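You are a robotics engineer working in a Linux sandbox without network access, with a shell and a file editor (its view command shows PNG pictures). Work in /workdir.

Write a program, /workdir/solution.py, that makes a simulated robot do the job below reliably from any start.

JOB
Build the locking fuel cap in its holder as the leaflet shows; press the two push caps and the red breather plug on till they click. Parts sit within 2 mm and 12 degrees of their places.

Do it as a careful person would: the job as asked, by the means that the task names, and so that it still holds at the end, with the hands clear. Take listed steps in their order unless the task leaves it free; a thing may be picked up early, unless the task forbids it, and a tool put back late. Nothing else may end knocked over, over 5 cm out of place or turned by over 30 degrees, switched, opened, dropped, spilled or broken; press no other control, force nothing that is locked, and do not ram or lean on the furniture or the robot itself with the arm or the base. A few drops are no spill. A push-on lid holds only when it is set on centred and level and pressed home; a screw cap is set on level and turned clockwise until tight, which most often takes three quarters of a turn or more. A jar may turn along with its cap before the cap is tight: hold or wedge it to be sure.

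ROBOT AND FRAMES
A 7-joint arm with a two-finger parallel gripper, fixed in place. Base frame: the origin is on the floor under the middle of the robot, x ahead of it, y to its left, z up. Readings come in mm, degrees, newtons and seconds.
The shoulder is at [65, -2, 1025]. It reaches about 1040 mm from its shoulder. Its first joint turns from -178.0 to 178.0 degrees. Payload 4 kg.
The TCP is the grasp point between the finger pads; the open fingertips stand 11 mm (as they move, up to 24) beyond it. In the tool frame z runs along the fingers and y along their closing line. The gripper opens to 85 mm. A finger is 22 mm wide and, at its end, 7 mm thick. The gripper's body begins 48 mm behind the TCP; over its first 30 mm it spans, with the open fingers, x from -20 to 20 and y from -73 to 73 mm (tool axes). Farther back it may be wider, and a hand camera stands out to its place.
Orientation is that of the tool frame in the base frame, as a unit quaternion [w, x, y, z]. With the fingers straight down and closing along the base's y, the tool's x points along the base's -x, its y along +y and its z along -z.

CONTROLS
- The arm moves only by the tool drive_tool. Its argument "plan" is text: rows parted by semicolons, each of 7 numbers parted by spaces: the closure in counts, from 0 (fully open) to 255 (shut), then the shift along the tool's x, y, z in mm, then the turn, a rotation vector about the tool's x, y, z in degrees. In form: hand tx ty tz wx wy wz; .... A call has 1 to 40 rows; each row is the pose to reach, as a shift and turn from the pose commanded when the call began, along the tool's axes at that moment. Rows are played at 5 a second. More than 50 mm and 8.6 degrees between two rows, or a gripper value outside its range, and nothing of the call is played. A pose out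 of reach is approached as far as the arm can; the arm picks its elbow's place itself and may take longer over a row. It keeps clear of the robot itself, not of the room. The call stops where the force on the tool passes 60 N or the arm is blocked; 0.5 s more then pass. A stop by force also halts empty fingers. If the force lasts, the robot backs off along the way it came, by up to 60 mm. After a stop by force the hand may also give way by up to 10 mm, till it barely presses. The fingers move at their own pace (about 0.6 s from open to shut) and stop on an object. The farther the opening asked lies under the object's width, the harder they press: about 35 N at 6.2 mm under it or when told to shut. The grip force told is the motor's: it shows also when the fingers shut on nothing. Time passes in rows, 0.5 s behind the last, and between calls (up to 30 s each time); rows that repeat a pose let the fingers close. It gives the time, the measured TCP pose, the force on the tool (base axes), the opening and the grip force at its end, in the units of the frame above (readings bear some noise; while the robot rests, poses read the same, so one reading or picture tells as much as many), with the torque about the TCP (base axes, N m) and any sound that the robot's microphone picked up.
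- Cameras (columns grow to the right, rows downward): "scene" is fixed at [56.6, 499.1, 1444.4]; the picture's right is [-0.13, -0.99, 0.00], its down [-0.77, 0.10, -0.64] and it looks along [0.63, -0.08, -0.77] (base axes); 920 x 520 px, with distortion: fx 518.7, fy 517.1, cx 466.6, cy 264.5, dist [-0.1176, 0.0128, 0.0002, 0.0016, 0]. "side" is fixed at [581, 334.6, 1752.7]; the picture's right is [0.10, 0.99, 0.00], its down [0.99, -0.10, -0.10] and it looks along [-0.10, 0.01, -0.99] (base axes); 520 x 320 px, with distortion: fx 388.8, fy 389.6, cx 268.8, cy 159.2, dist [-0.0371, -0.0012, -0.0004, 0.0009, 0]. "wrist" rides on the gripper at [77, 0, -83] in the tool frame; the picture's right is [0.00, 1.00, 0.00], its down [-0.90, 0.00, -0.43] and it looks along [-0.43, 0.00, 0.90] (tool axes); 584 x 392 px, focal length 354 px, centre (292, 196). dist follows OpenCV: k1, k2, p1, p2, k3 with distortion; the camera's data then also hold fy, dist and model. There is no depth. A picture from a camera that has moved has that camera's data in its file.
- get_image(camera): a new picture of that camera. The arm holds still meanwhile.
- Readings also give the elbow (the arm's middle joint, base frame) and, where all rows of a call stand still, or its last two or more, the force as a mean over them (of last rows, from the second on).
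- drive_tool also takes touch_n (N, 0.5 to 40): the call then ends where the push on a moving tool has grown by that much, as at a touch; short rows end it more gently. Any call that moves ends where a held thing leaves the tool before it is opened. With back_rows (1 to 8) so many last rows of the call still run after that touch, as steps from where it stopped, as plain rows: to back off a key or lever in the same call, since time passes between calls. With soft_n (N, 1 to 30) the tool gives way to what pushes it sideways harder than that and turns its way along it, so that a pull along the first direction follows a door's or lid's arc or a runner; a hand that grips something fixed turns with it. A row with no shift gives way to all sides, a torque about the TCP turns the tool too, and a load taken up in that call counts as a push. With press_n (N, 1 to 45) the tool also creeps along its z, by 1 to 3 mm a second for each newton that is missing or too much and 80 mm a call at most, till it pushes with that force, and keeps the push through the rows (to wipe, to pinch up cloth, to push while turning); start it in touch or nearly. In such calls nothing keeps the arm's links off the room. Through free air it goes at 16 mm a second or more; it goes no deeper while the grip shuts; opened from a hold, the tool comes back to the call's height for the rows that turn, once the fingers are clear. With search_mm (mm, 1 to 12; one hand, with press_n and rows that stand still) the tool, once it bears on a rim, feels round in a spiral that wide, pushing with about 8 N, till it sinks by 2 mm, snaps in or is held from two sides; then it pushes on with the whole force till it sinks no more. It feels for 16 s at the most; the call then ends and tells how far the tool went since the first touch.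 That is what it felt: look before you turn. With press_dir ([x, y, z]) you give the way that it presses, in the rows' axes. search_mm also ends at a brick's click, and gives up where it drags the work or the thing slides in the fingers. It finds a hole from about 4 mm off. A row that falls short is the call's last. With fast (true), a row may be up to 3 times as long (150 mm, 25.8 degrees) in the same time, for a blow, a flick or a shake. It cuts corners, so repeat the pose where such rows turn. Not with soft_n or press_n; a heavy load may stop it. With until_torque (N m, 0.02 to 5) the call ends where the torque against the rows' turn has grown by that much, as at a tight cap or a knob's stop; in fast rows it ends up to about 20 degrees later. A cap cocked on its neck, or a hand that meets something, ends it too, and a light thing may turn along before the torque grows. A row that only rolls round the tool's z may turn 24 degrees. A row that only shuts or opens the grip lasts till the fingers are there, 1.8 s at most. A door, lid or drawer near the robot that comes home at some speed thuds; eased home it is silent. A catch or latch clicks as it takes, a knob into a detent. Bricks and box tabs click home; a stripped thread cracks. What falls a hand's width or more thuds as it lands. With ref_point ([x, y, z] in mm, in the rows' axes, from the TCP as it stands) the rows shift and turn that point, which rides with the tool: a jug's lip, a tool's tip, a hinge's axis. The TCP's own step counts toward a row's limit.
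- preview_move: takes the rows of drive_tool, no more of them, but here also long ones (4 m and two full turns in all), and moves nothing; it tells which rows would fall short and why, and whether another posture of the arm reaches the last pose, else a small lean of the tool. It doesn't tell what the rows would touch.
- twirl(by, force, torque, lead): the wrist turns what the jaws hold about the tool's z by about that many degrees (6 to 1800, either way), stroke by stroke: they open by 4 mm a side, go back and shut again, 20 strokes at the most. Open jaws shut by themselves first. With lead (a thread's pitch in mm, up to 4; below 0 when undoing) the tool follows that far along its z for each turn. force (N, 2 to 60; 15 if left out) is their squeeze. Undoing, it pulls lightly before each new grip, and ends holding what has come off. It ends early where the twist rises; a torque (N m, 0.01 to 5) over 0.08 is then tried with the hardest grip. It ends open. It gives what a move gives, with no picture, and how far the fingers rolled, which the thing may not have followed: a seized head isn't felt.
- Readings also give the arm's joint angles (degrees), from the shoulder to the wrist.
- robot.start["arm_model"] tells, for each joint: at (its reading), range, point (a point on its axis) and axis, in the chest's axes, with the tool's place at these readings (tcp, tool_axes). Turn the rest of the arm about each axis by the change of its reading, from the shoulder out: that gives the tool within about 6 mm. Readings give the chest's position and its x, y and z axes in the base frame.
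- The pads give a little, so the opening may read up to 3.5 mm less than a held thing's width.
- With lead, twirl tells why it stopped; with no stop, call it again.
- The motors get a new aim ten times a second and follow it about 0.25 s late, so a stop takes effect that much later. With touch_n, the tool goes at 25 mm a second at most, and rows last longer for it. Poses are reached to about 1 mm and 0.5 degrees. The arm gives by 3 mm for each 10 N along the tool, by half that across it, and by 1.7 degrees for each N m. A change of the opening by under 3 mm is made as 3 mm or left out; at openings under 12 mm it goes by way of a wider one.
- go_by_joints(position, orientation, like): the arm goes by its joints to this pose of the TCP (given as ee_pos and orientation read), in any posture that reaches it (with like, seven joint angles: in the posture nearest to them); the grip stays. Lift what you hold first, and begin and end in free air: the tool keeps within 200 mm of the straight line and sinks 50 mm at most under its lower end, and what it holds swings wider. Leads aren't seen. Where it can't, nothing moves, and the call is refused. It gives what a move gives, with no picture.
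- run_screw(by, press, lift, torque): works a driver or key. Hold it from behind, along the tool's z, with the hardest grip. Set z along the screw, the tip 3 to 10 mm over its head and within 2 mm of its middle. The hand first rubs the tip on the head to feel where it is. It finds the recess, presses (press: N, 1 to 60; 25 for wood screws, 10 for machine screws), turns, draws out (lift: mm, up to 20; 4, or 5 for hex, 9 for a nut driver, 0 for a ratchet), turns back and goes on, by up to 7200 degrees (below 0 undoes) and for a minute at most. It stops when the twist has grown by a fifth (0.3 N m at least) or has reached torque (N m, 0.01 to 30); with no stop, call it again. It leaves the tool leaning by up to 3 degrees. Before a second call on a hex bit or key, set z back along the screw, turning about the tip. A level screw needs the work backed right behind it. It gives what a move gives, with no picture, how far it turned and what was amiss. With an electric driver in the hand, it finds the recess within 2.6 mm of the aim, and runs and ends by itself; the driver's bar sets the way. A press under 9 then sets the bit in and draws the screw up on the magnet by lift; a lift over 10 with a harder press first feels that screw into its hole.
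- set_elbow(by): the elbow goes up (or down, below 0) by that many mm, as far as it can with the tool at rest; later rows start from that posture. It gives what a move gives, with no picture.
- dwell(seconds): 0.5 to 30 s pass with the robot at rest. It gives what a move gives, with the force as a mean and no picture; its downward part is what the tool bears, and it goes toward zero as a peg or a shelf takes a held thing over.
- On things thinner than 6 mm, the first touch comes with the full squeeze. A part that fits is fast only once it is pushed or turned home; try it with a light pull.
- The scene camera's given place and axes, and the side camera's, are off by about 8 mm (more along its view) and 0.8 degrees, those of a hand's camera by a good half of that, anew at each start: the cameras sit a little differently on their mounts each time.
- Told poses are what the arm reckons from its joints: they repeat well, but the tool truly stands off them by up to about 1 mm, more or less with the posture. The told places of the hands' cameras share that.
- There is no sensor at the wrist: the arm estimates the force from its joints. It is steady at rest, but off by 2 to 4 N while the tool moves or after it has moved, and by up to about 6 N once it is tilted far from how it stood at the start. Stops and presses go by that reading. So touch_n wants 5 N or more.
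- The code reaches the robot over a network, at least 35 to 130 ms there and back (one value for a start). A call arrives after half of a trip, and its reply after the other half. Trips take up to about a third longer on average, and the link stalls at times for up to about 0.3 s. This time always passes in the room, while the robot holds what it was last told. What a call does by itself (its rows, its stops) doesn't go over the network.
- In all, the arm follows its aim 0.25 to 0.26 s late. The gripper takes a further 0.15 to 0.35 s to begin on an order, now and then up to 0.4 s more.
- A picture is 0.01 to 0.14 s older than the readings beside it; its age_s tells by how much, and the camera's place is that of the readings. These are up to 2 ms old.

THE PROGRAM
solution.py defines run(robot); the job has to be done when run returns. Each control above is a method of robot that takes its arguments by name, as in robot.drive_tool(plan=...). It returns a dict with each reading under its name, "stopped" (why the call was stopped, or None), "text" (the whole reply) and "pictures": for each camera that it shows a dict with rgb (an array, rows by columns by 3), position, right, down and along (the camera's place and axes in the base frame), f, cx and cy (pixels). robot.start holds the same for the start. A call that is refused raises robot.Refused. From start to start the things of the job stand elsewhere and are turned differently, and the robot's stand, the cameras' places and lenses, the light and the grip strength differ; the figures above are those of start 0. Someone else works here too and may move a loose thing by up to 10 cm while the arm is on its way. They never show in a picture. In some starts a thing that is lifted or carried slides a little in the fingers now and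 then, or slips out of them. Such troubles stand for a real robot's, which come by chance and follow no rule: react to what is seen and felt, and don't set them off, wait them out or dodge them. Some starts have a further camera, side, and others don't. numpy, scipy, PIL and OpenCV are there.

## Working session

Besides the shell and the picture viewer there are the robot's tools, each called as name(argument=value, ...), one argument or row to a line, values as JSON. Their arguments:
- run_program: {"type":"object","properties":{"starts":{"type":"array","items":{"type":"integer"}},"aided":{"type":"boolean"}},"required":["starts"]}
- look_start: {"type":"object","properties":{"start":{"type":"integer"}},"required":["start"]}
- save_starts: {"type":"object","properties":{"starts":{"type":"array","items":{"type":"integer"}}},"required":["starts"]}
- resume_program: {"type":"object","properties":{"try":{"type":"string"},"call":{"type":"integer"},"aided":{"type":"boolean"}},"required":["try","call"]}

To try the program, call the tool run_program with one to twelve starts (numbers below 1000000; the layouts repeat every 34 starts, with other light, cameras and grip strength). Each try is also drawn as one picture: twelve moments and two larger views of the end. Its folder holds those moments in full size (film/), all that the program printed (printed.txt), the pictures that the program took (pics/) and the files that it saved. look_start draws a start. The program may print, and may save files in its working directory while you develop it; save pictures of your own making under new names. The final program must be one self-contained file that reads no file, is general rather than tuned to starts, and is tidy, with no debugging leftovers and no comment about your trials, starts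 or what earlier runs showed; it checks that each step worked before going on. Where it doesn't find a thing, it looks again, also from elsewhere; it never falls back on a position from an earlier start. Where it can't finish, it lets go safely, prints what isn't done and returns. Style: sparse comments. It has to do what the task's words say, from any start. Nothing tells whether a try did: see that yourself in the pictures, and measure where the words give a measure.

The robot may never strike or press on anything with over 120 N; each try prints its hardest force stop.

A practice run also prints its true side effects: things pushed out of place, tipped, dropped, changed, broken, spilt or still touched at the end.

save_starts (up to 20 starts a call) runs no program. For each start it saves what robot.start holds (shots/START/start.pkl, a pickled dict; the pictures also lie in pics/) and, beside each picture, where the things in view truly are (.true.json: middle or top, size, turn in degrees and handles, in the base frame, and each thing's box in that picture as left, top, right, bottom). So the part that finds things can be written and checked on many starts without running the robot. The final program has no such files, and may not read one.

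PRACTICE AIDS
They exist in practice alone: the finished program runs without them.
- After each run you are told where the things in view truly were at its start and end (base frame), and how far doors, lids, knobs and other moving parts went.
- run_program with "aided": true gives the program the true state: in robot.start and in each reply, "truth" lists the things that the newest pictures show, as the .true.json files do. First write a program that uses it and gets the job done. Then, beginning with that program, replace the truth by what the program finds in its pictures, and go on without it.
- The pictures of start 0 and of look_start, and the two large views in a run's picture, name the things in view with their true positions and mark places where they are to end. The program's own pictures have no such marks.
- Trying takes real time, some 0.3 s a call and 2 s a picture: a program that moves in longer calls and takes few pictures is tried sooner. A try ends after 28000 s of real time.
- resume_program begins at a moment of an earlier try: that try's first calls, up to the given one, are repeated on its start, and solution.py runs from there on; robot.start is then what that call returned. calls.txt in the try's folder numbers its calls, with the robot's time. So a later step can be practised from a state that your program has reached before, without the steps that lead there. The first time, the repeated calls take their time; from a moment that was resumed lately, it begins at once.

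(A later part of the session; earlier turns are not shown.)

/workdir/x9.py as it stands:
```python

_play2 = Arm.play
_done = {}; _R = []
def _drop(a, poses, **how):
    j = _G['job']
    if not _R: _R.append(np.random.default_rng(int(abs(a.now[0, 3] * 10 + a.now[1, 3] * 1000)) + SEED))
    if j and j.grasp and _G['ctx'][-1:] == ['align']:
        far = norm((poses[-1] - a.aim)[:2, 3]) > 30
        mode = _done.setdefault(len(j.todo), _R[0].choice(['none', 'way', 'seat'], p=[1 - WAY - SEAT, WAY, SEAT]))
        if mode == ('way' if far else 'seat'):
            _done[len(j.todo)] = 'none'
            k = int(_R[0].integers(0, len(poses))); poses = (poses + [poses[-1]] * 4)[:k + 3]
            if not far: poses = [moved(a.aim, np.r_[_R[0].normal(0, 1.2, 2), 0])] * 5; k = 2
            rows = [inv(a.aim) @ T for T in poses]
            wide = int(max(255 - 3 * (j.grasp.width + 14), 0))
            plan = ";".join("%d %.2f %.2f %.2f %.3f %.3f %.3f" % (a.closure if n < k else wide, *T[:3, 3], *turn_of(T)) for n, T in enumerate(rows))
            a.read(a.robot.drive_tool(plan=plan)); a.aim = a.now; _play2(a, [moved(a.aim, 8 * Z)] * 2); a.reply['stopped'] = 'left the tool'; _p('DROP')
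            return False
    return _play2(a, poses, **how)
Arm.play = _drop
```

```bash
cd /workdir && ls && wc -l src/*.py && cat mk.sh mx.sh && ls runs 2>/dev/null | tail -5; ls -d */ 
```

```text
base.py
c1.py
c10.py
c11.py
c2.py
c3.py
c4.pkl
c4.py
c5.py
c6.py
c7.py
c8.py
c9.py
cal0.npy
cp.py
cs0.pkl
d1.py
d2.py
d3.py
d4.py
data.py
dbg.py
dry.py
e1.py
e2.py
e3.py
e4.py
ed.py
ex.py
fe.py
h2.py
h3.py
h4.py
hl.py
hu.py
ins.py
lh.py
lib.py
m1.py
m1b.py
m2.py
m3.py
m4.py
m5.py
m6.py
m7.py
m8.py
m9.py
mc.py
meas.py
mk.sh
mm.py
mx.sh
ov.py
pics
pp.py
q.py
rl.py
rs.py
runs
s1.py
sc.py
se.py
sh.py
shots
sl.py
sm.py
solution.py
sp.py
src
src_v42
src_v44
st.py
start0
t.py
tr.py
vw.py
x1.py
x2.py
x3.py
x4.py
x5.py
x6.py
x7.py
x8.py
x9.py
xh.py
   85 src/a_head.py
  136 src/b_shape.py
  226 src/c_parts.py
  191 src/d_view.py
  123 src/e_arm.py
  103 src/f_eye.py
  311 src/g_scene.py
  179 src/h_hand.py
  389 src/i_job.py
 1743 total
#!/bin/bash
cd /workdir; if [ "$1" = final ]; then cat src/*.py > solution.py; else cat src/*.py dbg.py > solution.py; fi; python -c "exec(open('/workdir/solution.py').read())" && wc -l solution.py
cd /workdir; cat src/*.py dbg.py x9.py > solution.py; echo "SEED, WAY, SEAT = $1, $2, $3" >> solution.py; sed -i 's/print("Trying again, as %s." % trouble)/pass/' solution.py
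046_start26
046_start31
046_start32
046_start33
046_start35
pics/
runs/
shots/
src/
src_v42/
src_v44/
start0/
```

```bash
cd /workdir && cat src/i_job.py
```

```text
class Job:
    def __init__(self, robot):
        self.arm = Arm(robot)
        self.eye = Eye(self.arm)
        self.scene = self.hand = self.grasp = None
        self.todo, self.play, self.presses = list(STEPS), {}, 0

    def overhead(self, azimuth, out=585):
        """A view straight down on the bench at this bearing and distance from the shoulder."""
        at = self.arm.base + apply(spin(Z, azimuth), (out, 0, 105))
        T = self.eye.viewpoint(at, 0, azimuth - 90, angle_between(self.eye.mount[:3, 2], Z))
        if self.hand:
            self.hand.travel(T)
        elif not self.arm.follow([T]):
            raise Trouble(self.arm.mishap)
        return self.eye.look()

    def find_holder(self):
        arm = self.arm
        first = np.clip(heading(arm.now[:3, 3] - arm.base), -90, 90)
        arm.grip(OPEN)
        arm.follow([moved(arm.aim, Z * max(arm.base[2] + 35 - arm.aim[2, 3], 0))])
        arm.unwind(first)
        for offset in (0, 17):
            bearings = [b for b in first + offset + 34 * np.arange(-6, 7) if abs(b) <= 95]
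            for azimuth in sorted(bearings, key=lambda b: abs(b - first) + abs(b) / 4):
                holder, score = spot_holder(self.overhead(azimuth))
                if score > 0.5:
                    return holder
        raise Trouble("the holder wasn't found")

    def set_up(self):
        """Finds the holder, calibrates the camera on it and charts the bench."""
        arm, eye, holder = self.arm, self.eye, self.find_holder()
        azimuth = heading(holder[:3, 3] - arm.base)
        side = 1 if heading(arm.now[:3, 3] - arm.base) < azimuth else -1
        survey = [self.overhead(azimuth + 17 * k * side) for k in range(-2, 3)]
        sightings = []

        def sight(view, *doubt):
            T, score = sight_holder(view, holder, *doubt)
            if score > 0.5:
                sightings.append((view, inv(view.cam) @ T))
            return eye.calibrate(sightings, holder) if sightings else holder

        def chart():
            for view in survey:
                view.cam = view.told @ eye.fault
            self.scene = Scene(holder, survey)
            self.scene.find_furniture(survey)
            self.hand = Hand(arm, eye, self.scene)

        for k in (2, 1, 3):
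            holder = sight(survey[k], 24, 4, 20)
        chart()
        for distance, yaw, tilt in ((200, -66, 10), (155, -46, 0), (170, -126, 0), (160, -206, 0), (300, -226, 10)):
            T = eye.viewpoint(holder[:3, 3] + 20 * Z, distance, azimuth + yaw, tilt)
            if arm.reaches(T) and self.scene.obstacles()(apply(T, hand_points(OPEN)), 20) < 0:
                self.hand.travel(T)
                holder = sight(eye.look(), 16, 2, 16)
        if len(sightings) < 4:
            raise Trouble("the camera couldn't be calibrated on the holder")
        views = [view for view, _ in sightings]
        holder = eye.calibrate(sightings, holder, eye.sight_fingertips(views))
        chart()
        self.scene.measure_shell(views[-4:])
        self.scene.find_parts(survey, [step.kind for step in STEPS])

    def search_for(self, kind, near, effort):
        """Looks from above for a part that isn't where it was: nearby at first, then all over the bench."""
        centre = heading((self.scene.holder[:3, 3] if effort else near) - self.arm.base)
        steps = np.arange(-2, 3) * 17 + 8 * (effort % 2) if effort else (-8, 8)
        self.arm.grip(OPEN)
        views = [self.overhead(centre + step * (1 + effort // 3 / 3), (600, 610, 520)[effort % 3]) for step in steps]
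        wanted = [step.kind for step in self.todo]
        for part in self.scene.loose:
            wanted.remove(part.kind)
        self.scene.find_parts(views, [k for k in wanted if effort or k is kind])

    def locate(self, step):
        """The step's part, measured from close by; of two like parts, the one that was last handled."""
        scene, kind = self.scene, step.kind
        known = [part for part in scene.loose if part.kind is kind]
        near = known[-1].middle if known else self.arm.now[:3, 3]
        for effort in range(7):
            found = None
            for part in [part for part in scene.loose if part.kind is kind and part not in known[:-1]][-1:]:
                found = self.inspect(step, part)
                scene.loose.remove(part)
                scene.decoys += [] if found else [(kind, part.middle)]
            if not found and effort in (2, 5):
                found = self.rummage(step, near)
            if found:
                scene.note(found)
                return found
            if effort < 6:
                self.search_for(kind, near, effort)
        raise Failure("the %s wasn't found" % kind.name)

    def inspect(self, step, part):
        """The part as it shows about its supposed place; None if it isn't there."""
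        scene = self.scene
        if scene.over_shell(part.middle):
            return self.inspect_shell(step, part, 1, 0.5)
        found = scene.examine(self.hand.look_twice(part.middle), part)
        return found if scene.credible(found, 0.36, but=part) else None

    def inspect_shell(self, step, part, effort, least):
        scene, kind, middle = self.scene, step.kind, apply(self.scene.shell, 25 * Z)
        views = self.hand.look_twice(middle, 20 * (effort > 1))
        seated = scene.examine_seat(views, kind, self.seats(step)[0], step.depth)
        plain = self.gap(step, seated) < 1.8 or self.pressable(step, seated) or kind is SPRING
        if plain and seated.score > kind.seated:
            return seated
        found = scene.hunt(views, kind, middle, 48, 21, scene.screens(part, 48), effort)
        if plain and seated.score > max(found.score, 0.55):
            return seated
        return found if found.score > least else None

    def rummage(self, step, near):
        """Looks for a part that may have fallen into the shell or on another part, the nearest first."""
        scene, kind = self.scene, step.kind
        seated = Part(kind, scene.shell @ step.seats[0])
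        for other in sorted([seated, *scene.loose], key=lambda other: norm(other.middle - near)):
            if other is seated:
                found = self.inspect_shell(step, seated, 4, 0.45)
            else:
                at, radius = other.middle + 4 * Z, other.kind.radius + kind.radius
                found = scene.hunt(self.hand.look_twice(at), kind, at, radius, 9, scene.screens(Part(kind, pose(at)), radius))
                found = found if scene.credible(found, 0.5) else None
            if found:
                return found
        return None

    def seats(self, step):
        """The step's seats, shifted by the play of the part that they rest on."""
        return [self.play.get(step.parent, np.eye(4)) @ seat for seat in step.seats]

    def gap(self, step, part, tilt=5):
        """How far the part stands above its seat; endless if it isn't square over it."""
        miss = inv(self.scene.shell @ self.seats(step)[0]) @ part.T
        turned = abs(wrap(yaw_of(miss), part.kind.period)) if part.kind.period else 0
        square = norm(miss[:2, 3]) < 1.7 and part.tilt < (tilt if part.kind.large else 8) and turned < 9
        return miss[2, 3] if square else np.inf

    def pressable(self, step, part):
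        """Whether a push from above can bring the part home."""
        if part.kind in (PLATE, GASKET):
            return self.gap(step, part, 20) < step.depth
        return step.proud and self.gap(step, part) < step.proud + 2.6

    def take(self, part, grasp):
        """Grips the part, checking its place on the way down, and lifts it."""
        arm, kind = self.arm, part.kind
        slack = (1.5, 1.5, 0.01, 0.01, 0.01, 3 if kind.period or 45 < part.tilt < 135 else 0.01)
        arm.grip(grasp.opening)
        self.hand.travel(moved(grasp.T, 28 * Z))
        for lowered in (False, True):
            view, others = self.eye.look(), self.scene.screens(part)
            starts = [grasp.frame] + [T for _, T in search(view, kind.shape, [grasp.frame], 2, others)]
            T, agreement = best_of(fit([view], kind.shape, T, slack, others) for T in starts)
            if agreement < 0.25 or norm((T - grasp.frame)[:3, 3]) > 3.5:
                raise Trouble("the %s isn't where it was" % kind.name)
            grasp.T, grasp.frame = T @ inv(grasp.held), T
            if not lowered:
                arm.follow([placed(grasp.T, [*grasp.T[:2, 3], arm.aim[2, 3]])])
                arm.slide(grasp.T[:3, 3] - arm.aim[:3, 3], 5, touch_n=8)
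                if arm.now[2, 3] - grasp.T[2, 3] > grasp.give + 1.2:
                    self.hand.failed.append(grasp.T)
                    raise Trouble("the fingers met something beside the %s" % kind.name)
        if norm((arm.now - grasp.T)[:2, 3]) > 1.2:
            arm.follow([grasp.T])
        arm.grip(grasp.grip.least - 9)
        if not grasp.grip.least - 5 < arm.width < grasp.width + 3:
            self.hand.failed.append(grasp.T)
            raise Trouble("the grip on the %s is wrong" % kind.name)
        across, grasp.width = arm.now[:3, 1], np.clip(arm.width, grasp.grip.least, grasp.width)
        grasp.T, grasp.frame = arm.now, moved(grasp.frame, across * (across @ (arm.now - grasp.T)[:3, 3]))
        self.grasp = grasp
        self.scene.loose.remove(part)
        if not arm.slide(28 * Z, 8):
            raise Trouble("the %s didn't come up" % kind.name)

    def measure_load(self, view, fresh=False):
        """Updates how the part sits in the fingers, where it may have slid down or swung."""
        grasp, kind = self.grasp, self.grasp.kind
        prior, turn = view.tool @ grasp.held, 2 if kind.period else 0.01
        starts, tolerance = [prior], 1.5 if fresh else 1.0
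        if fresh and kind.large:
            starts, tolerance = starts + [T for _, T in search(view, kind.shape, starts, 3)], 4
        T, agreement = best_of(fit([view], kind.shape, P, (1, 1, 0.01, 0.01, 0.01, turn), axes=prior[:3, :3]) for P in starts)
        if kind.shows_swing:
            pads = apply(view.tool, Z * (fingertip(grasp.width) - 2))
            slid = [pose(pads - Z * drop, view.tool[:3, 1] * swing) @ moved(T, -pads)
                    for swing in (-7, 0, 7) for drop in (0, 2)]
            loose, better = best_of(fit([view], kind.shape, P, (1, 0.5, 1.5, 0.01, 4, 0.01), axes=view.tool[:3, :3])
                                    for P in slid)
            if better > agreement + 0.07:
                T, agreement, tolerance = loose, better, 4
        if agreement < 0.22 or norm((T - prior)[:3, 3]) > tolerance:
            raise Trouble("the %s has moved in the fingers" % kind.name)
        grasp.T, grasp.frame = view.tool, T

    @property
    def load(self):
        return apply(self.grasp.held, self.grasp.kind.hull)

    @property
    def holding(self):
        return self.arm.width > self.grasp.width - 5

    def let_go(self, gap):
        self.arm.slide(Z * max(self.arm.now[2, 3] - self.arm.aim[2, 3], 0))
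        self.scene.loose.append(Part(self.grasp.kind, self.arm.now @ self.grasp.held))
        self.arm.grip(max(self.grasp.width, 8.5) + gap)
        self.grasp = None
        self.arm.slide(-8 * self.arm.aim[:3, 2], 4)
        self.arm.lift(32)

    def put_down(self):
        """Sets the held part on the bare bench."""
        landing = self.hand.landing(self.grasp)
        if landing is None:
            raise Failure("there is no room to put the %s down" % self.grasp.kind.name)
        self.hand.travel(moved(landing, 18 * Z), self.load)
        self.arm.slide(-19.5 * Z, 2.5, touch_n=7)
        self.let_go(self.grasp.grip.gap - 2)

    def relocate(self, part):
        """Moves the part to a free place within easy reach, turning it toward upright. False if it can't be had."""
        standing = standing_grasps(part, CARRYING_GRIPS[part.kind], (-7, 0, 7))
        for grasps in (standing if part.tilt < (70 if part.kind.large else 45) else righting_grasps(part), shifting_grasps(part)):
            for grasp in self.hand.feasible(part, grasps)[:6]:
                if self.hand.landing(grasp, part) is not None:
                    self.take(part, grasp)
                    self.put_down()
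                    return True
        return False

    def make_room(self, part):
        """Moves away a loose part that stands close to this one."""
        scene = self.scene
        for other in sorted(scene.loose, key=lambda other: norm(other.middle - part.middle)):
            if other is not part and norm(other.middle - part.middle) < part.kind.radius + other.kind.radius + 35:
                seen = scene.examine(self.hand.look_twice(other.middle), other)
                other.T = seen.T if seen.score > 0.36 else other.T
                if self.relocate(other):
                    scene.loose.sort(key=lambda loose: loose is part)
                    return
        raise Trouble("the hand can't get at the %s" % part.kind.name)

    def align(self, step, seat):
        """Hovers over the seat until picture and part agree; gives the tool's pose with the part seated."""
        arm, scene, kind = self.arm, self.scene, step.kind
        shell, low = scene.shell, step.depth + 3.5
        for k, height in enumerate((max(50 - seat[2, 3], low), low, low, low)):
            hover = moved(shell @ seat @ inv(self.grasp.held), Z * height)
            if k == 0 and norm((hover - arm.aim)[:2, 3]) > 10:
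                self.hand.travel(hover, self.load)
            elif not arm.follow([hover], 6):
                raise Trouble(arm.mishap)
            view = self.eye.look()
            self.measure_load(view)
            shell, agreement = scene.shell_in(view, [(kind.shape, self.grasp.frame)])
            if agreement < 0.35:
                raise Trouble("the shell doesn't show as it should")
            goal = shell @ seat @ inv(self.grasp.held)
            if k and norm((goal - hover)[:2, 3]) < 0.3:
                break
        arm.follow([moved(goal, Z * low)], 6)
        return goal

    def insert(self, step, seat):
        arm = self.arm
        for _ in range(3):
            goal = self.align(step, seat)
            lowest = apply(inv(self.scene.shell) @ goal, hand_points(self.grasp.width))[:, 2].min()
            drop = max(self.grasp.grip.floor - lowest, 0)
            arm.slide(Z * (goal[2, 3] + (drop if drop > 1 else -1) - arm.aim[2, 3]), 1.2, touch_n=7)
            down = goal[2, 3] + max(drop, step.proud) + min(step.depth / 3.5, 1.5)
            for how in ({}, {"search_mm": 2}):
                if arm.now[2, 3] > down and self.holding:
                    arm.push(10, **how)
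            if not self.holding:
                raise Trouble("the %s slipped out" % step.kind.name)
            if arm.now[2, 3] < down and norm((arm.now - goal)[:2, 3]) < 5:
                return self.let_go(4 if step.kind is GASKET else 7)
            arm.slide(12 * Z, 4)
        raise Trouble("the %s doesn't go in" % step.kind.name)

    def press(self, step):
        """Presses a ring down with the open fingertips, or a cap or the plug with the shut ones."""
        arm, kind, seat = self.arm, step.kind, self.seats(step)[0]
        width = 47 if kind in RINGS else 0
        frame = self.scene.shell @ shift(*seat[:2, 3], seat[2, 3] + kind.height)
        for yaw in (0, 90) if kind in RINGS else (0,):
            poses = [frame @ fingertips_at(yaw + flip, 0, 0, width) for flip in (0, 180)]
            home = min(poses, key=self.hand.awkwardness)
            arm.grip(width)
            self.hand.travel(moved(home, 9 * Z))
            arm.slide(-9 * Z, 2, touch_n=8)
            for force in (16, 23, 30, 37, 44, 45):
                arm.push(force)
                if arm.now[2, 3] - home[2, 3] < 0.4 if kind in RINGS else arm.clicks:
                    break
            arm.lift(45)

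    def mount(self, step, part):
        """Takes the part to its seat, or first to a better place if the hand can't do that at once."""
        for grasp in self.hand.feasible(part, standing_grasps(part, step.grips)) if part.tilt < 45 else ():
            seat = self.hand.seat_for(grasp, self.seats(step))
            if seat is not None:
                self.take(part, grasp)
                self.measure_load(self.eye.look(), fresh=True)
                self.arm.clicks = self.presses = 0
                return self.insert(step, seat)
        if not self.relocate(part):
            self.make_room(part)

    def advance(self, step):
        """Looks at the step's part and does what it needs next. True once it is home."""
        part, scene = self.locate(step), self.scene
        gap = self.gap(step, part)
        if gap < 1.8 and (not step.proud or self.presses and (self.arm.clicks or self.presses > 1 or part.kind is GASKET)):
            seat, T = step.seats[0], inv(scene.shell) @ part.T
            turn = wrap(yaw_of(T) - yaw_of(seat), 180)
            self.play[step.kind] = pose(np.r_[np.clip((T - seat)[:2, 3], -0.35, 0.35), 0], Z * np.clip(turn, -3, 3))
            scene.assembly.append((step.kind.shape, pose((*T[:2, 3], seat[2, 3]), Z * yaw_of(T))))
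            scene.loose.remove(part)
            return True
        if self.pressable(step, part) and self.presses < 3:
            self.presses += 1
            self.press(step)
        else:
            self.mount(step, part)
        return False

    def recover(self):
        """Rises clear. What the fingers still hold is put down; what they lost is sought under them."""
        arm, grasp = self.arm, self.grasp
        if not grasp:
            arm.grip(max(arm.width, 9) + 4)
        arm.lift(30)
        if grasp:
            T = arm.now @ grasp.held
            if self.holding:
                return self.put_down()
            self.scene.loose.append(Part(grasp.kind, pose((*T[:2, 3], self.scene.ground(T[:3, 3])))))
            self.grasp = None

    def build(self):
        self.set_up()
        while self.todo:
            step, troubled, self.presses, self.arm.clicks = self.todo[0], False, 0, 0
            for _ in range(24):
                try:
                    if troubled:
                        self.recover()
                    troubled = False
                    if self.advance(step):
                        break
                except Trouble as trouble:
                    print("Trying again, as %s." % trouble)
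                    troubled = True
            else:
                raise Failure("the %s couldn't be fitted" % step.kind.name)
            self.todo.pop(0)
        self.arm.lift(60)

    def give_up(self):
        """Leaves nothing in the fingers and the hand clear of the work."""
        try:
            self.recover()
        except (Trouble, Failure):
            self.arm.slide(-300 * Z, 4, touch_n=7)
            self.let_go(12)
        self.arm.lift(60)


def run(robot):
    job = Job(robot)
    try:
        job.build()
        print("The fuel cap is built.")
    except (Trouble, Failure, robot.Refused) as trouble:
        print("Stopped, as %s. Not fitted: %s." % (trouble, ", ".join(step.kind.name for step in job.todo)))
        job.give_up()
```

```bash
cd /workdir && cat src/g_scene.py
```

```text
class Part:
    def __init__(self, kind, T, score=0.0):
        self.kind, self.T, self.score = kind, T, score

    @property
    def middle(self):
        return apply(self.T, self.kind.middle)

    @property
    def points(self):
        return apply(self.T, self.kind.hull)

    @property
    def tilt(self):
        return angle_between(self.T[:3, 2], Z)


class Block:
    """An obstacle: the upright convex prism round some points."""

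    def __init__(self, points, T=np.eye(4)):
        points = apply(T, points)
        self.ways = apply(spin(Z, yaw_of(T)), circle(1, 0, 24))[:, :2].T
        self.reach, self.top = (points[:, :2] @ self.ways).max(0), points[:, 2].max()
        self.centre = points[:, :2].mean(0)
        self.radius = 1.01 * norm(points[:, :2] - self.centre).max()

    def rise(self, points, margin):
        near = (points[:, :2] @ self.ways - self.reach).max(1) < margin
        return (self.top - points[near, 2]).max(initial=-np.inf)


class Chart:
    """The views' colours laid out on a level plane round the holder."""
    CELL, CELLS = 3.0, 400

    def __init__(self, views, scene, height):
        steps = (np.arange(self.CELLS) - self.CELLS // 2) * self.CELL
        self.points = np.dstack([*np.meshgrid(steps, steps), np.full((self.CELLS,) * 2, height)]) + scene.holder[:3, 3]
        self.tones, nearest = np.full(self.points.shape, np.nan), np.full(self.points.shape[:2], np.inf)
        for view in views:
            seen, tones = view.tones(self.points)
            on_bench = norm(tones[:, :2] - scene.bench_tint) < 0.08
            if on_bench.any():
                distance = norm(self.points[seen] - view.eye)
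                tones = tones - np.r_[scene.white, np.median(tones[on_bench, 2])]
                self.tones[seen] = np.where((distance < nearest[seen])[:, None], tones, self.tones[seen])
                nearest[seen] = np.minimum(distance, nearest[seen])

    def match(self, mask, stamp, yaws):
        """The pose at which a stamp, a function of x and y, agrees best with the mask."""
        signs = np.where(np.isnan(self.tones[..., 0]), 0, mask * 2 - 1).astype(np.float32)
        y, x = np.mgrid[-78:79, -78:79] * self.CELL
        found = []
        for yaw in yaws:
            c, s = np.cos(np.radians(yaw)), np.sin(np.radians(yaw))
            kernel = stamp(c * x + s * y, c * y - s * x)
            kernel = np.where(kernel > 0, 0.5 / (kernel > 0).sum(), 0.5 * kernel / (kernel < 0).sum())
            _, score, _, (col, row) = cv2.minMaxLoc(cv2.filter2D(signs, -1, kernel, borderType=cv2.BORDER_CONSTANT))
            found.append((score, pose(self.points[row, col], Z * yaw)))
        return max(found, key=lambda item: item[0])


def board_stamp(x, y):
    out = np.maximum(abs(x), abs(y)) - 95
    return np.where(abs(out) < 18, -np.sign(out), 0)


def leaflet_stamp(x, y):
    out = np.maximum(-x, abs(y) - 210)
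    return np.where((out < 15) & (x < 15), -np.sign(out), 0)


class Scene:
    """What stands on the bench."""

    def __init__(self, holder, views):
        self.holder, self.bench = holder, holder[2, 3]
        self.white, self.bench_tint = (np.median(np.vstack([view.tones(apply(holder, ring))[1] for view in views]), 0)[:2]
                                       for ring in (circle(42, 16.7, 40), circle(90, 0, 40)))
        self.leaflet, self.outline, self.furniture, self.loose, self.decoys = None, None, [], [], []
        self.flats, self.rng = [(holder, (61, 45), PLATE_TOP)], np.random.default_rng(0)
        self.shell, self.assembly = holder @ shift(z=PLATE_TOP), [(SHELL, np.eye(4))]

    @property
    def built(self):
        return [(HOLDER, self.holder)] + [(shape, self.shell @ T) for shape, T in self.assembly]

    def screens(self, part, margin=0):
        """What may hide some of this part, if it is within the margin of its pose."""
        near = [other for other in self.loose if other is not part and norm(other.middle - part.middle) < 80 + margin]
        boards = [(BOARD, T) for T, _, _ in self.flats[1:] if abs(apply(inv(T), part.middle)[:2]).max() < 130 + margin]
        work = self.built if norm(part.middle - self.shell[:3, 3]) < 110 + margin else []
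        return [(other.kind.shape, other.T) for other in near] + boards + work

    def find_furniture(self, views):
        """The bench's outline, the leaflet and the boards."""
        chart = Chart(views, self, 0)
        tint, light = chart.tones[..., :2], chart.tones[..., 2]
        bare = (norm(tint + self.white - self.bench_tint) < 0.07) & (abs(light) < 0.4)
        bare = cv2.morphologyEx(bare.astype(np.uint8), cv2.MORPH_OPEN, np.ones((9, 9))) > 0
        self.outline = cv2.convexHull(chart.points[bare][:, :2].astype(np.float32))
        away = round(heading(self.holder[:3, 3]))
        score, T = chart.match((norm(tint) < 0.09) & (light > 0.05), leaflet_stamp, range(away - 90, away + 90))
        self.leaflet = T if score > 0.3 else None
        chart = Chart(views, self, BOARD_TOP)
        wood, self.flats = norm(chart.tones[..., :2] - WOOD) < 0.13, self.flats[:1]
        for _ in range(2):
            score, T = chart.match(wood, board_stamp, np.arange(0, 90, 1.5))
            if score > 0.4:
                T, _ = fit(views, BOARD, moved(T, -BOARD_TOP * Z), (2, 2, 0.01, 0.01, 0.01, 1))
                self.flats.append((T, (95, 95), BOARD_TOP))
                wood &= abs(apply(inv(T), chart.points)[..., :2]).max(-1) > 100
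        self.furniture = [Block(BOARD.lumps[0], T) for T, _, _ in self.flats[1:]]
        for z in range(0, 265, 24) if self.leaflet is not None else ():
            self.furniture.append(Block([(x, y, z + 24) for x in (z * 139 / 265, 190) for y in (-225, 225)], self.leaflet))

    def obstacles(self, but=None):
        """A function that tells how far points must rise to pass, by a margin, all things but this part."""
        blocks = self.furniture + [Block(lump, T) for shape, T in self.built for lump in shape.lumps]
        blocks += [Block(part.kind.hull, part.T) for part in self.loose if part is not but]
        centres, radii, tops = (np.array(values) for values in zip(*((b.centre, b.radius, b.top) for b in blocks)))

        def rise(points, margin):
            near = cdist(centres, points[:, :2]) < radii[:, None] + margin
            bounds, most = tops - np.where(near, points[:, 2], np.inf).min(1), self.bench - points[:, 2].min()
            for k in np.argsort(-bounds):
                if bounds[k] <= most:
                    break
                most = max(most, blocks[k].rise(points, margin))
            return most
        return rise

    def note(self, part):
        """Lists a loose part, and the pedestal if it lies on one."""
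        self.loose.append(part)
        if part.kind.large and part.tilt < 3 and abs(part.T[2, 3] - self.bench - PEDESTAL_TOP) < 1:
            tiers = [(15, 0)] if part.kind.radius < 22 else [(25.4, 0), (21, 2.5)]
            self.furniture += [Block(circle(r, top, 24), part.T) for r, top in tiers]

    def inside(self, at):
        """How far this place lies from the bench's edge."""
        return cv2.pointPolygonTest(self.outline, (float(at[0]), float(at[1])), True)

    def ground(self, at):
        """The height of the flat top at this place."""
        return self.bench + max([top * (abs(apply(inv(T), at)[:2]) < half).all() for T, half, top in self.flats])

    def levels(self, at, kind):
        """The heights at which a part might rest at about this place."""
        if kind.large and any(norm(abs(apply(inv(T), at)[:2]) - 50) < 14 for T, _, _ in self.flats[1:]):
            return [self.bench + PEDESTAL_TOP]
        return sorted({self.ground(at + step) for step in circle(11, 0, 8)})

    def has_room(self, kind, T, share):
        """Whether at most this share of the part would be inside the work or the bench."""
        points = apply(T, np.vstack([kind.hull[::4], kind.core])) + 1.2 * Z
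        work = self.built if norm((T - self.shell)[:3, 3]) < 70 else []
        return np.any([points[:, 2] < self.bench, *(shape.holds(apply(inv(P), points)) for shape, P in work)], 0).mean() <= share

    def likeness(self, views, kind, T):
        """How well the colour at this pose suits the kind, from 0 to 1; 0 where there is no room for it."""
        found = []
        for view in views if self.has_room(kind, T, 0.12) else ():
            inner = view.tones(apply(T, kind.core))[1]
            outer = view.tones(apply(T, kind.middle) + circle(kind.radius + 7, 0))[1]
            if len(inner) > 7 and len(outer) > 3:
                found.append(kind.likeness(np.median(inner, 0) - np.r_[self.white, np.median(outer[:, 2])]))
        return np.mean(found) if found else 0.0

    def has_colour(self, view, kind, at):
        """Whether anything close to this point has the kind's colour."""
        disc = np.vstack([circle(r, kind.core[0, 2]) for r in norm(kind.core[0, :2]) + np.arange(-3, 4, 1.5)])
        inner, outer = view.tones(at + disc)[1], view.tones(at + circle(kind.radius + 9, 0))[1]
        return len(outer) > 3 and (kind.likeness(inner - np.r_[self.white, np.median(outer[:, 2])]) > 0.5).sum() > 6

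    def recognise(self, views, kind, at, radius, others=(), tries=8, enough=1.0):
        """The resting pose near this point on a flat top that suits the views best."""
        best = Part(kind, pose(at))
        for poses in kind.resting_poses(at):
            for suits, T in search(views[0], kind.shape, poses, radius, others)[:tries]:
                twin = any(shape is kind.shape and norm((P - T)[:3, 3]) < 8 for shape, P in others)
                if suits > 0.15 and not twin and self.likeness(views, kind, T) > 0.2:
                    T, agreement = fit(views, kind.shape, T, (2, 2, 0.01, 0.01, 0.01, 6 if poses[1:] else 0.01), others)
                    best = max(best, Part(kind, T, agreement * self.likeness(views, kind, T)), key=lambda part: part.score)
            if best.score > enough:
                break
        return best

    def seeds(self, views, large):
        """Places where the views from straight above show a round or a small thing."""
        found, screens = [], [(LEAFLET, self.leaflet)] if self.leaflet is not None else []
        bolts = apply(self.holder, np.c_[BOLTS, np.full(4, PLATE_TOP)])
        for view in views:
            scale = view.f / (view.eye[2] - self.bench - 15)
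            if large:
                pixels = peaks(np.max([roundness(view, [r * scale]) for r in (20.6, 21.5, 22.5)], 0), 20 * scale, 0.5)
            else:
                pixels = peaks(busyness(view, 6 * scale), 14 * scale, 0.27)
            for pixel in pixels:
                at = view.at_height(pixel, self.ground(view.at_height(pixel, self.bench + 15)) + 8)
                plain = norm(view.project(bolts) - pixel).min() > 7 * scale and 48 < norm(at - self.holder[:3, 3]) < 540
                if plain and self.inside(at) > 12 and view.shows(at + circle(8, 0), screens).all():
                    found.append((norm(at - view.eye), at))
        places = []
        for _, at in sorted(found, key=lambda item: item[0]):
            if all(norm(at - other) > 8 for other in places):
                places.append(at)
        return places

    def find_parts(self, views, wanted):
        """Adds the wanted kinds of parts, one for each entry, as far as the views show them. Gives the rest."""
        wanted, seeds = list(wanted), {large: self.seeds(views, large) for large in (True, False)}
        for kinds in ((PLATE, GASKET, SPRING, BODY, COVER), (PLUG, LATCH, CAM, CAP), (BARREL,)):
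            found = []
            for at in seeds[kinds[0].large]:
                near = sorted((view for view in views if view.shows(at + circle(12, 0)).all()),
                              key=lambda view: norm(view.eye - at))[:2]
                for z in self.levels(at, kinds[0]) if near and not self.taken(at, 4) else ():
                    place = near[0].at_height(near[0].project(at), z + 8) - 8 * Z
                    found += [self.recognise(near, kind, place, 8, tries=2, enough=0.55) for kind in kinds
                              if kind in wanted and self.has_colour(near[0], kind, place)]
            for part in sorted(found, key=lambda part: -self.credit(part)):
                if self.credit(part) > 0.15 and part.kind in wanted and not self.taken(part.middle, part.kind.radius - 2):
                    wanted.remove(part.kind)
                    self.loose.append(part)
        return wanted

    def credit(self, part):
        """A find's score, lessened at a board's corner and where a close look showed nothing before."""
        corners = np.vstack([apply(T, np.c_[CORNERS * half, np.full(4, top)]) for T, half, top in self.flats])
        doubts = sum(kind is part.kind and norm((at - part.middle)[:2]) < 12 for kind, at in self.decoys)
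        return part.score * 0.4 ** doubts * (0.6 if norm((corners - part.middle)[:, :2]).min() < 11 else 1)

    def taken(self, at, radius, but=None):
        return any(norm((part.middle - at)[:2]) < part.kind.radius + radius for part in self.loose if part is not but)

    def credible(self, found, least, but=None):
        """Whether a find shows well enough, and isn't a known part taken for another."""
        apart = all(norm((found.middle - part.middle)[:2]) > 8 for part in self.loose if part is not but)
        return apart and found.score > (0.5 if self.taken(found.middle, -2, but) else least)

    def examine(self, views, part):
        """The part as two close views show it: on a flat top in any attitude, or leaning on something."""
        kind, others = part.kind, self.screens(part)
        levels = {*self.levels(part.middle, kind), *(self.ground(part.middle + step) for step in circle(20, 0, 8))}
        best = max((self.recognise(views, kind, np.r_[part.middle[:2], z], 18, others) for z in levels),
                   key=lambda found: found.score)
        if best.score > 0.8 or best.score < 0.1:
            return best
        leaning = self.hunt(views, kind, best.middle, 12, 10, others)
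        turned = angle_between(leaning.T[:3, 2], best.T[:3, 2])
        apart = turned > 4 or abs(leaning.middle[2] - best.middle[2]) > 1.5
        return leaning if apart and leaning.score > best.score + 0.07 else best

    def examine_seat(self, views, kind, seat, depth):
        """The part as it shows on its way into this seat."""
        self.measure_shell(views, [(kind.shape, self.shell @ seat)])
        slack = (1, 1, 1.5, 2, 2, 3 if kind.period else 0.01)
        poses = [seat @ shift(z=z) for z in np.arange(0, depth + 2, 3)] + kind.traps * (kind is SPRING)
        fits = [fit(views, kind.shape, self.shell @ T, slack, self.built) for T in poses]
        T, agreement = max(fits, key=lambda item: item[1] - 0.005 * item[0][2, 3])
        return Part(kind, T, agreement * (kind.mark is None or self.colour_share(views, T, *kind.mark) > 0.15))

    def colour_share(self, views, T, points, tint):
        """The share of these points of a part that show this tint."""
        tints = np.vstack([view.tones(apply(T, points))[1][:, :2] for view in views]) - self.white
        return (tints @ tint > 0.45 * tint @ tint).sum() / max(len(tints), 1)

    def over_shell(self, at):
        return norm((at - self.shell[:3, 3])[:2]) < 46

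    def hunt(self, views, kind, at, radius, height, others, effort=1):
        """The part within radius of this point and height of its level, where it may be tipped any way."""
        rng, centre, best = self.rng, shift(*kind.middle), []
        focused = [view.focused(kind, self.white, others) for view in views]
        places = at + Z * rng.uniform(-height, height, ((200 + 10 * int(radius)) * effort, 1))
        reach, steepness = radius, min(effort, 2.5)
        for spread, fresh in ((0, 30), (14, 15), (9, 8), (6, 0), (4, 0)):
            poses = best + [T @ centre @ pose(turn=rng.normal(0, spread, 3)) @ spin(Z, yaw) @ inv(centre)
                            for T in best for yaw in np.r_[np.zeros(7), rng.uniform(0, 360, 3)]]
            poses += [kind.random_pose(place, rng.uniform(1, steepness), rng) for place in places]
            poses += [self.shell @ T for T in kind.traps if spread > 10 and self.over_shell(at)]
            best = [T for T in search_twice(focused, kind.shape, poses, reach)
                    if norm((apply(T, kind.middle) - at)[:2]) < radius + 5 and self.has_room(kind, T, 0.25)][:10]
            reach, places = 5, [apply(T, kind.middle) for T in best] * fresh * effort
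        found = [Part(kind, pose(at))]
        for T in best:
            T, _ = fit(views, kind.shape, T, (2, 2, 2, 5, 5, 5 if kind.period else 0.01), others, T[:3, :3])
            first, second = (max(view.agreement(view.edges(kind.shape, T, others), T), 0) for view in views)
            found.append(Part(kind, T, np.sqrt(first * second) * self.likeness(views, kind, T)))
        return max(found, key=lambda part: part.score)

    def measure_shell(self, views, others=()):
        """Sets the views right on the holder, then measures the shell, which has some play in it."""
        for view in views:
            T, _ = fit([view], HOLDER, self.holder, (0.7, 0.7, 0.2, 0.05, 0.05, 0.2), [*self.built[1:], *others])
            view.cam, view.tool = (self.holder @ inv(T) @ P for P in (view.cam, view.tool))
        group = Group(self.assembly)
        seen = [(view, view.edges(group, self.shell, others)) for view in views]
        turned = max((self.shell @ spin(Z, turn) for turn in range(-20, 21, 2)),
                     key=lambda T: sum(view.agreement(lines, T) for view, lines in seen))
        fits = [fit(views, group, T, (0.5, 0.5, 0.01, 0.01, 0.01, 2), others) for T in (self.shell, turned)]
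        self.shell = fits[int(fits[1][1] > fits[0][1] + 0.01)][0]

    def shell_in(self, view, others):
        """Where the shell is by this view alone."""
        whole = Group([(shape, inv(self.shell) @ T) for shape, T in self.built])
        return fit([view], whole, self.shell, (0.7, 0.7, 0.2, 0.01, 0.01, 0.2), others)
```

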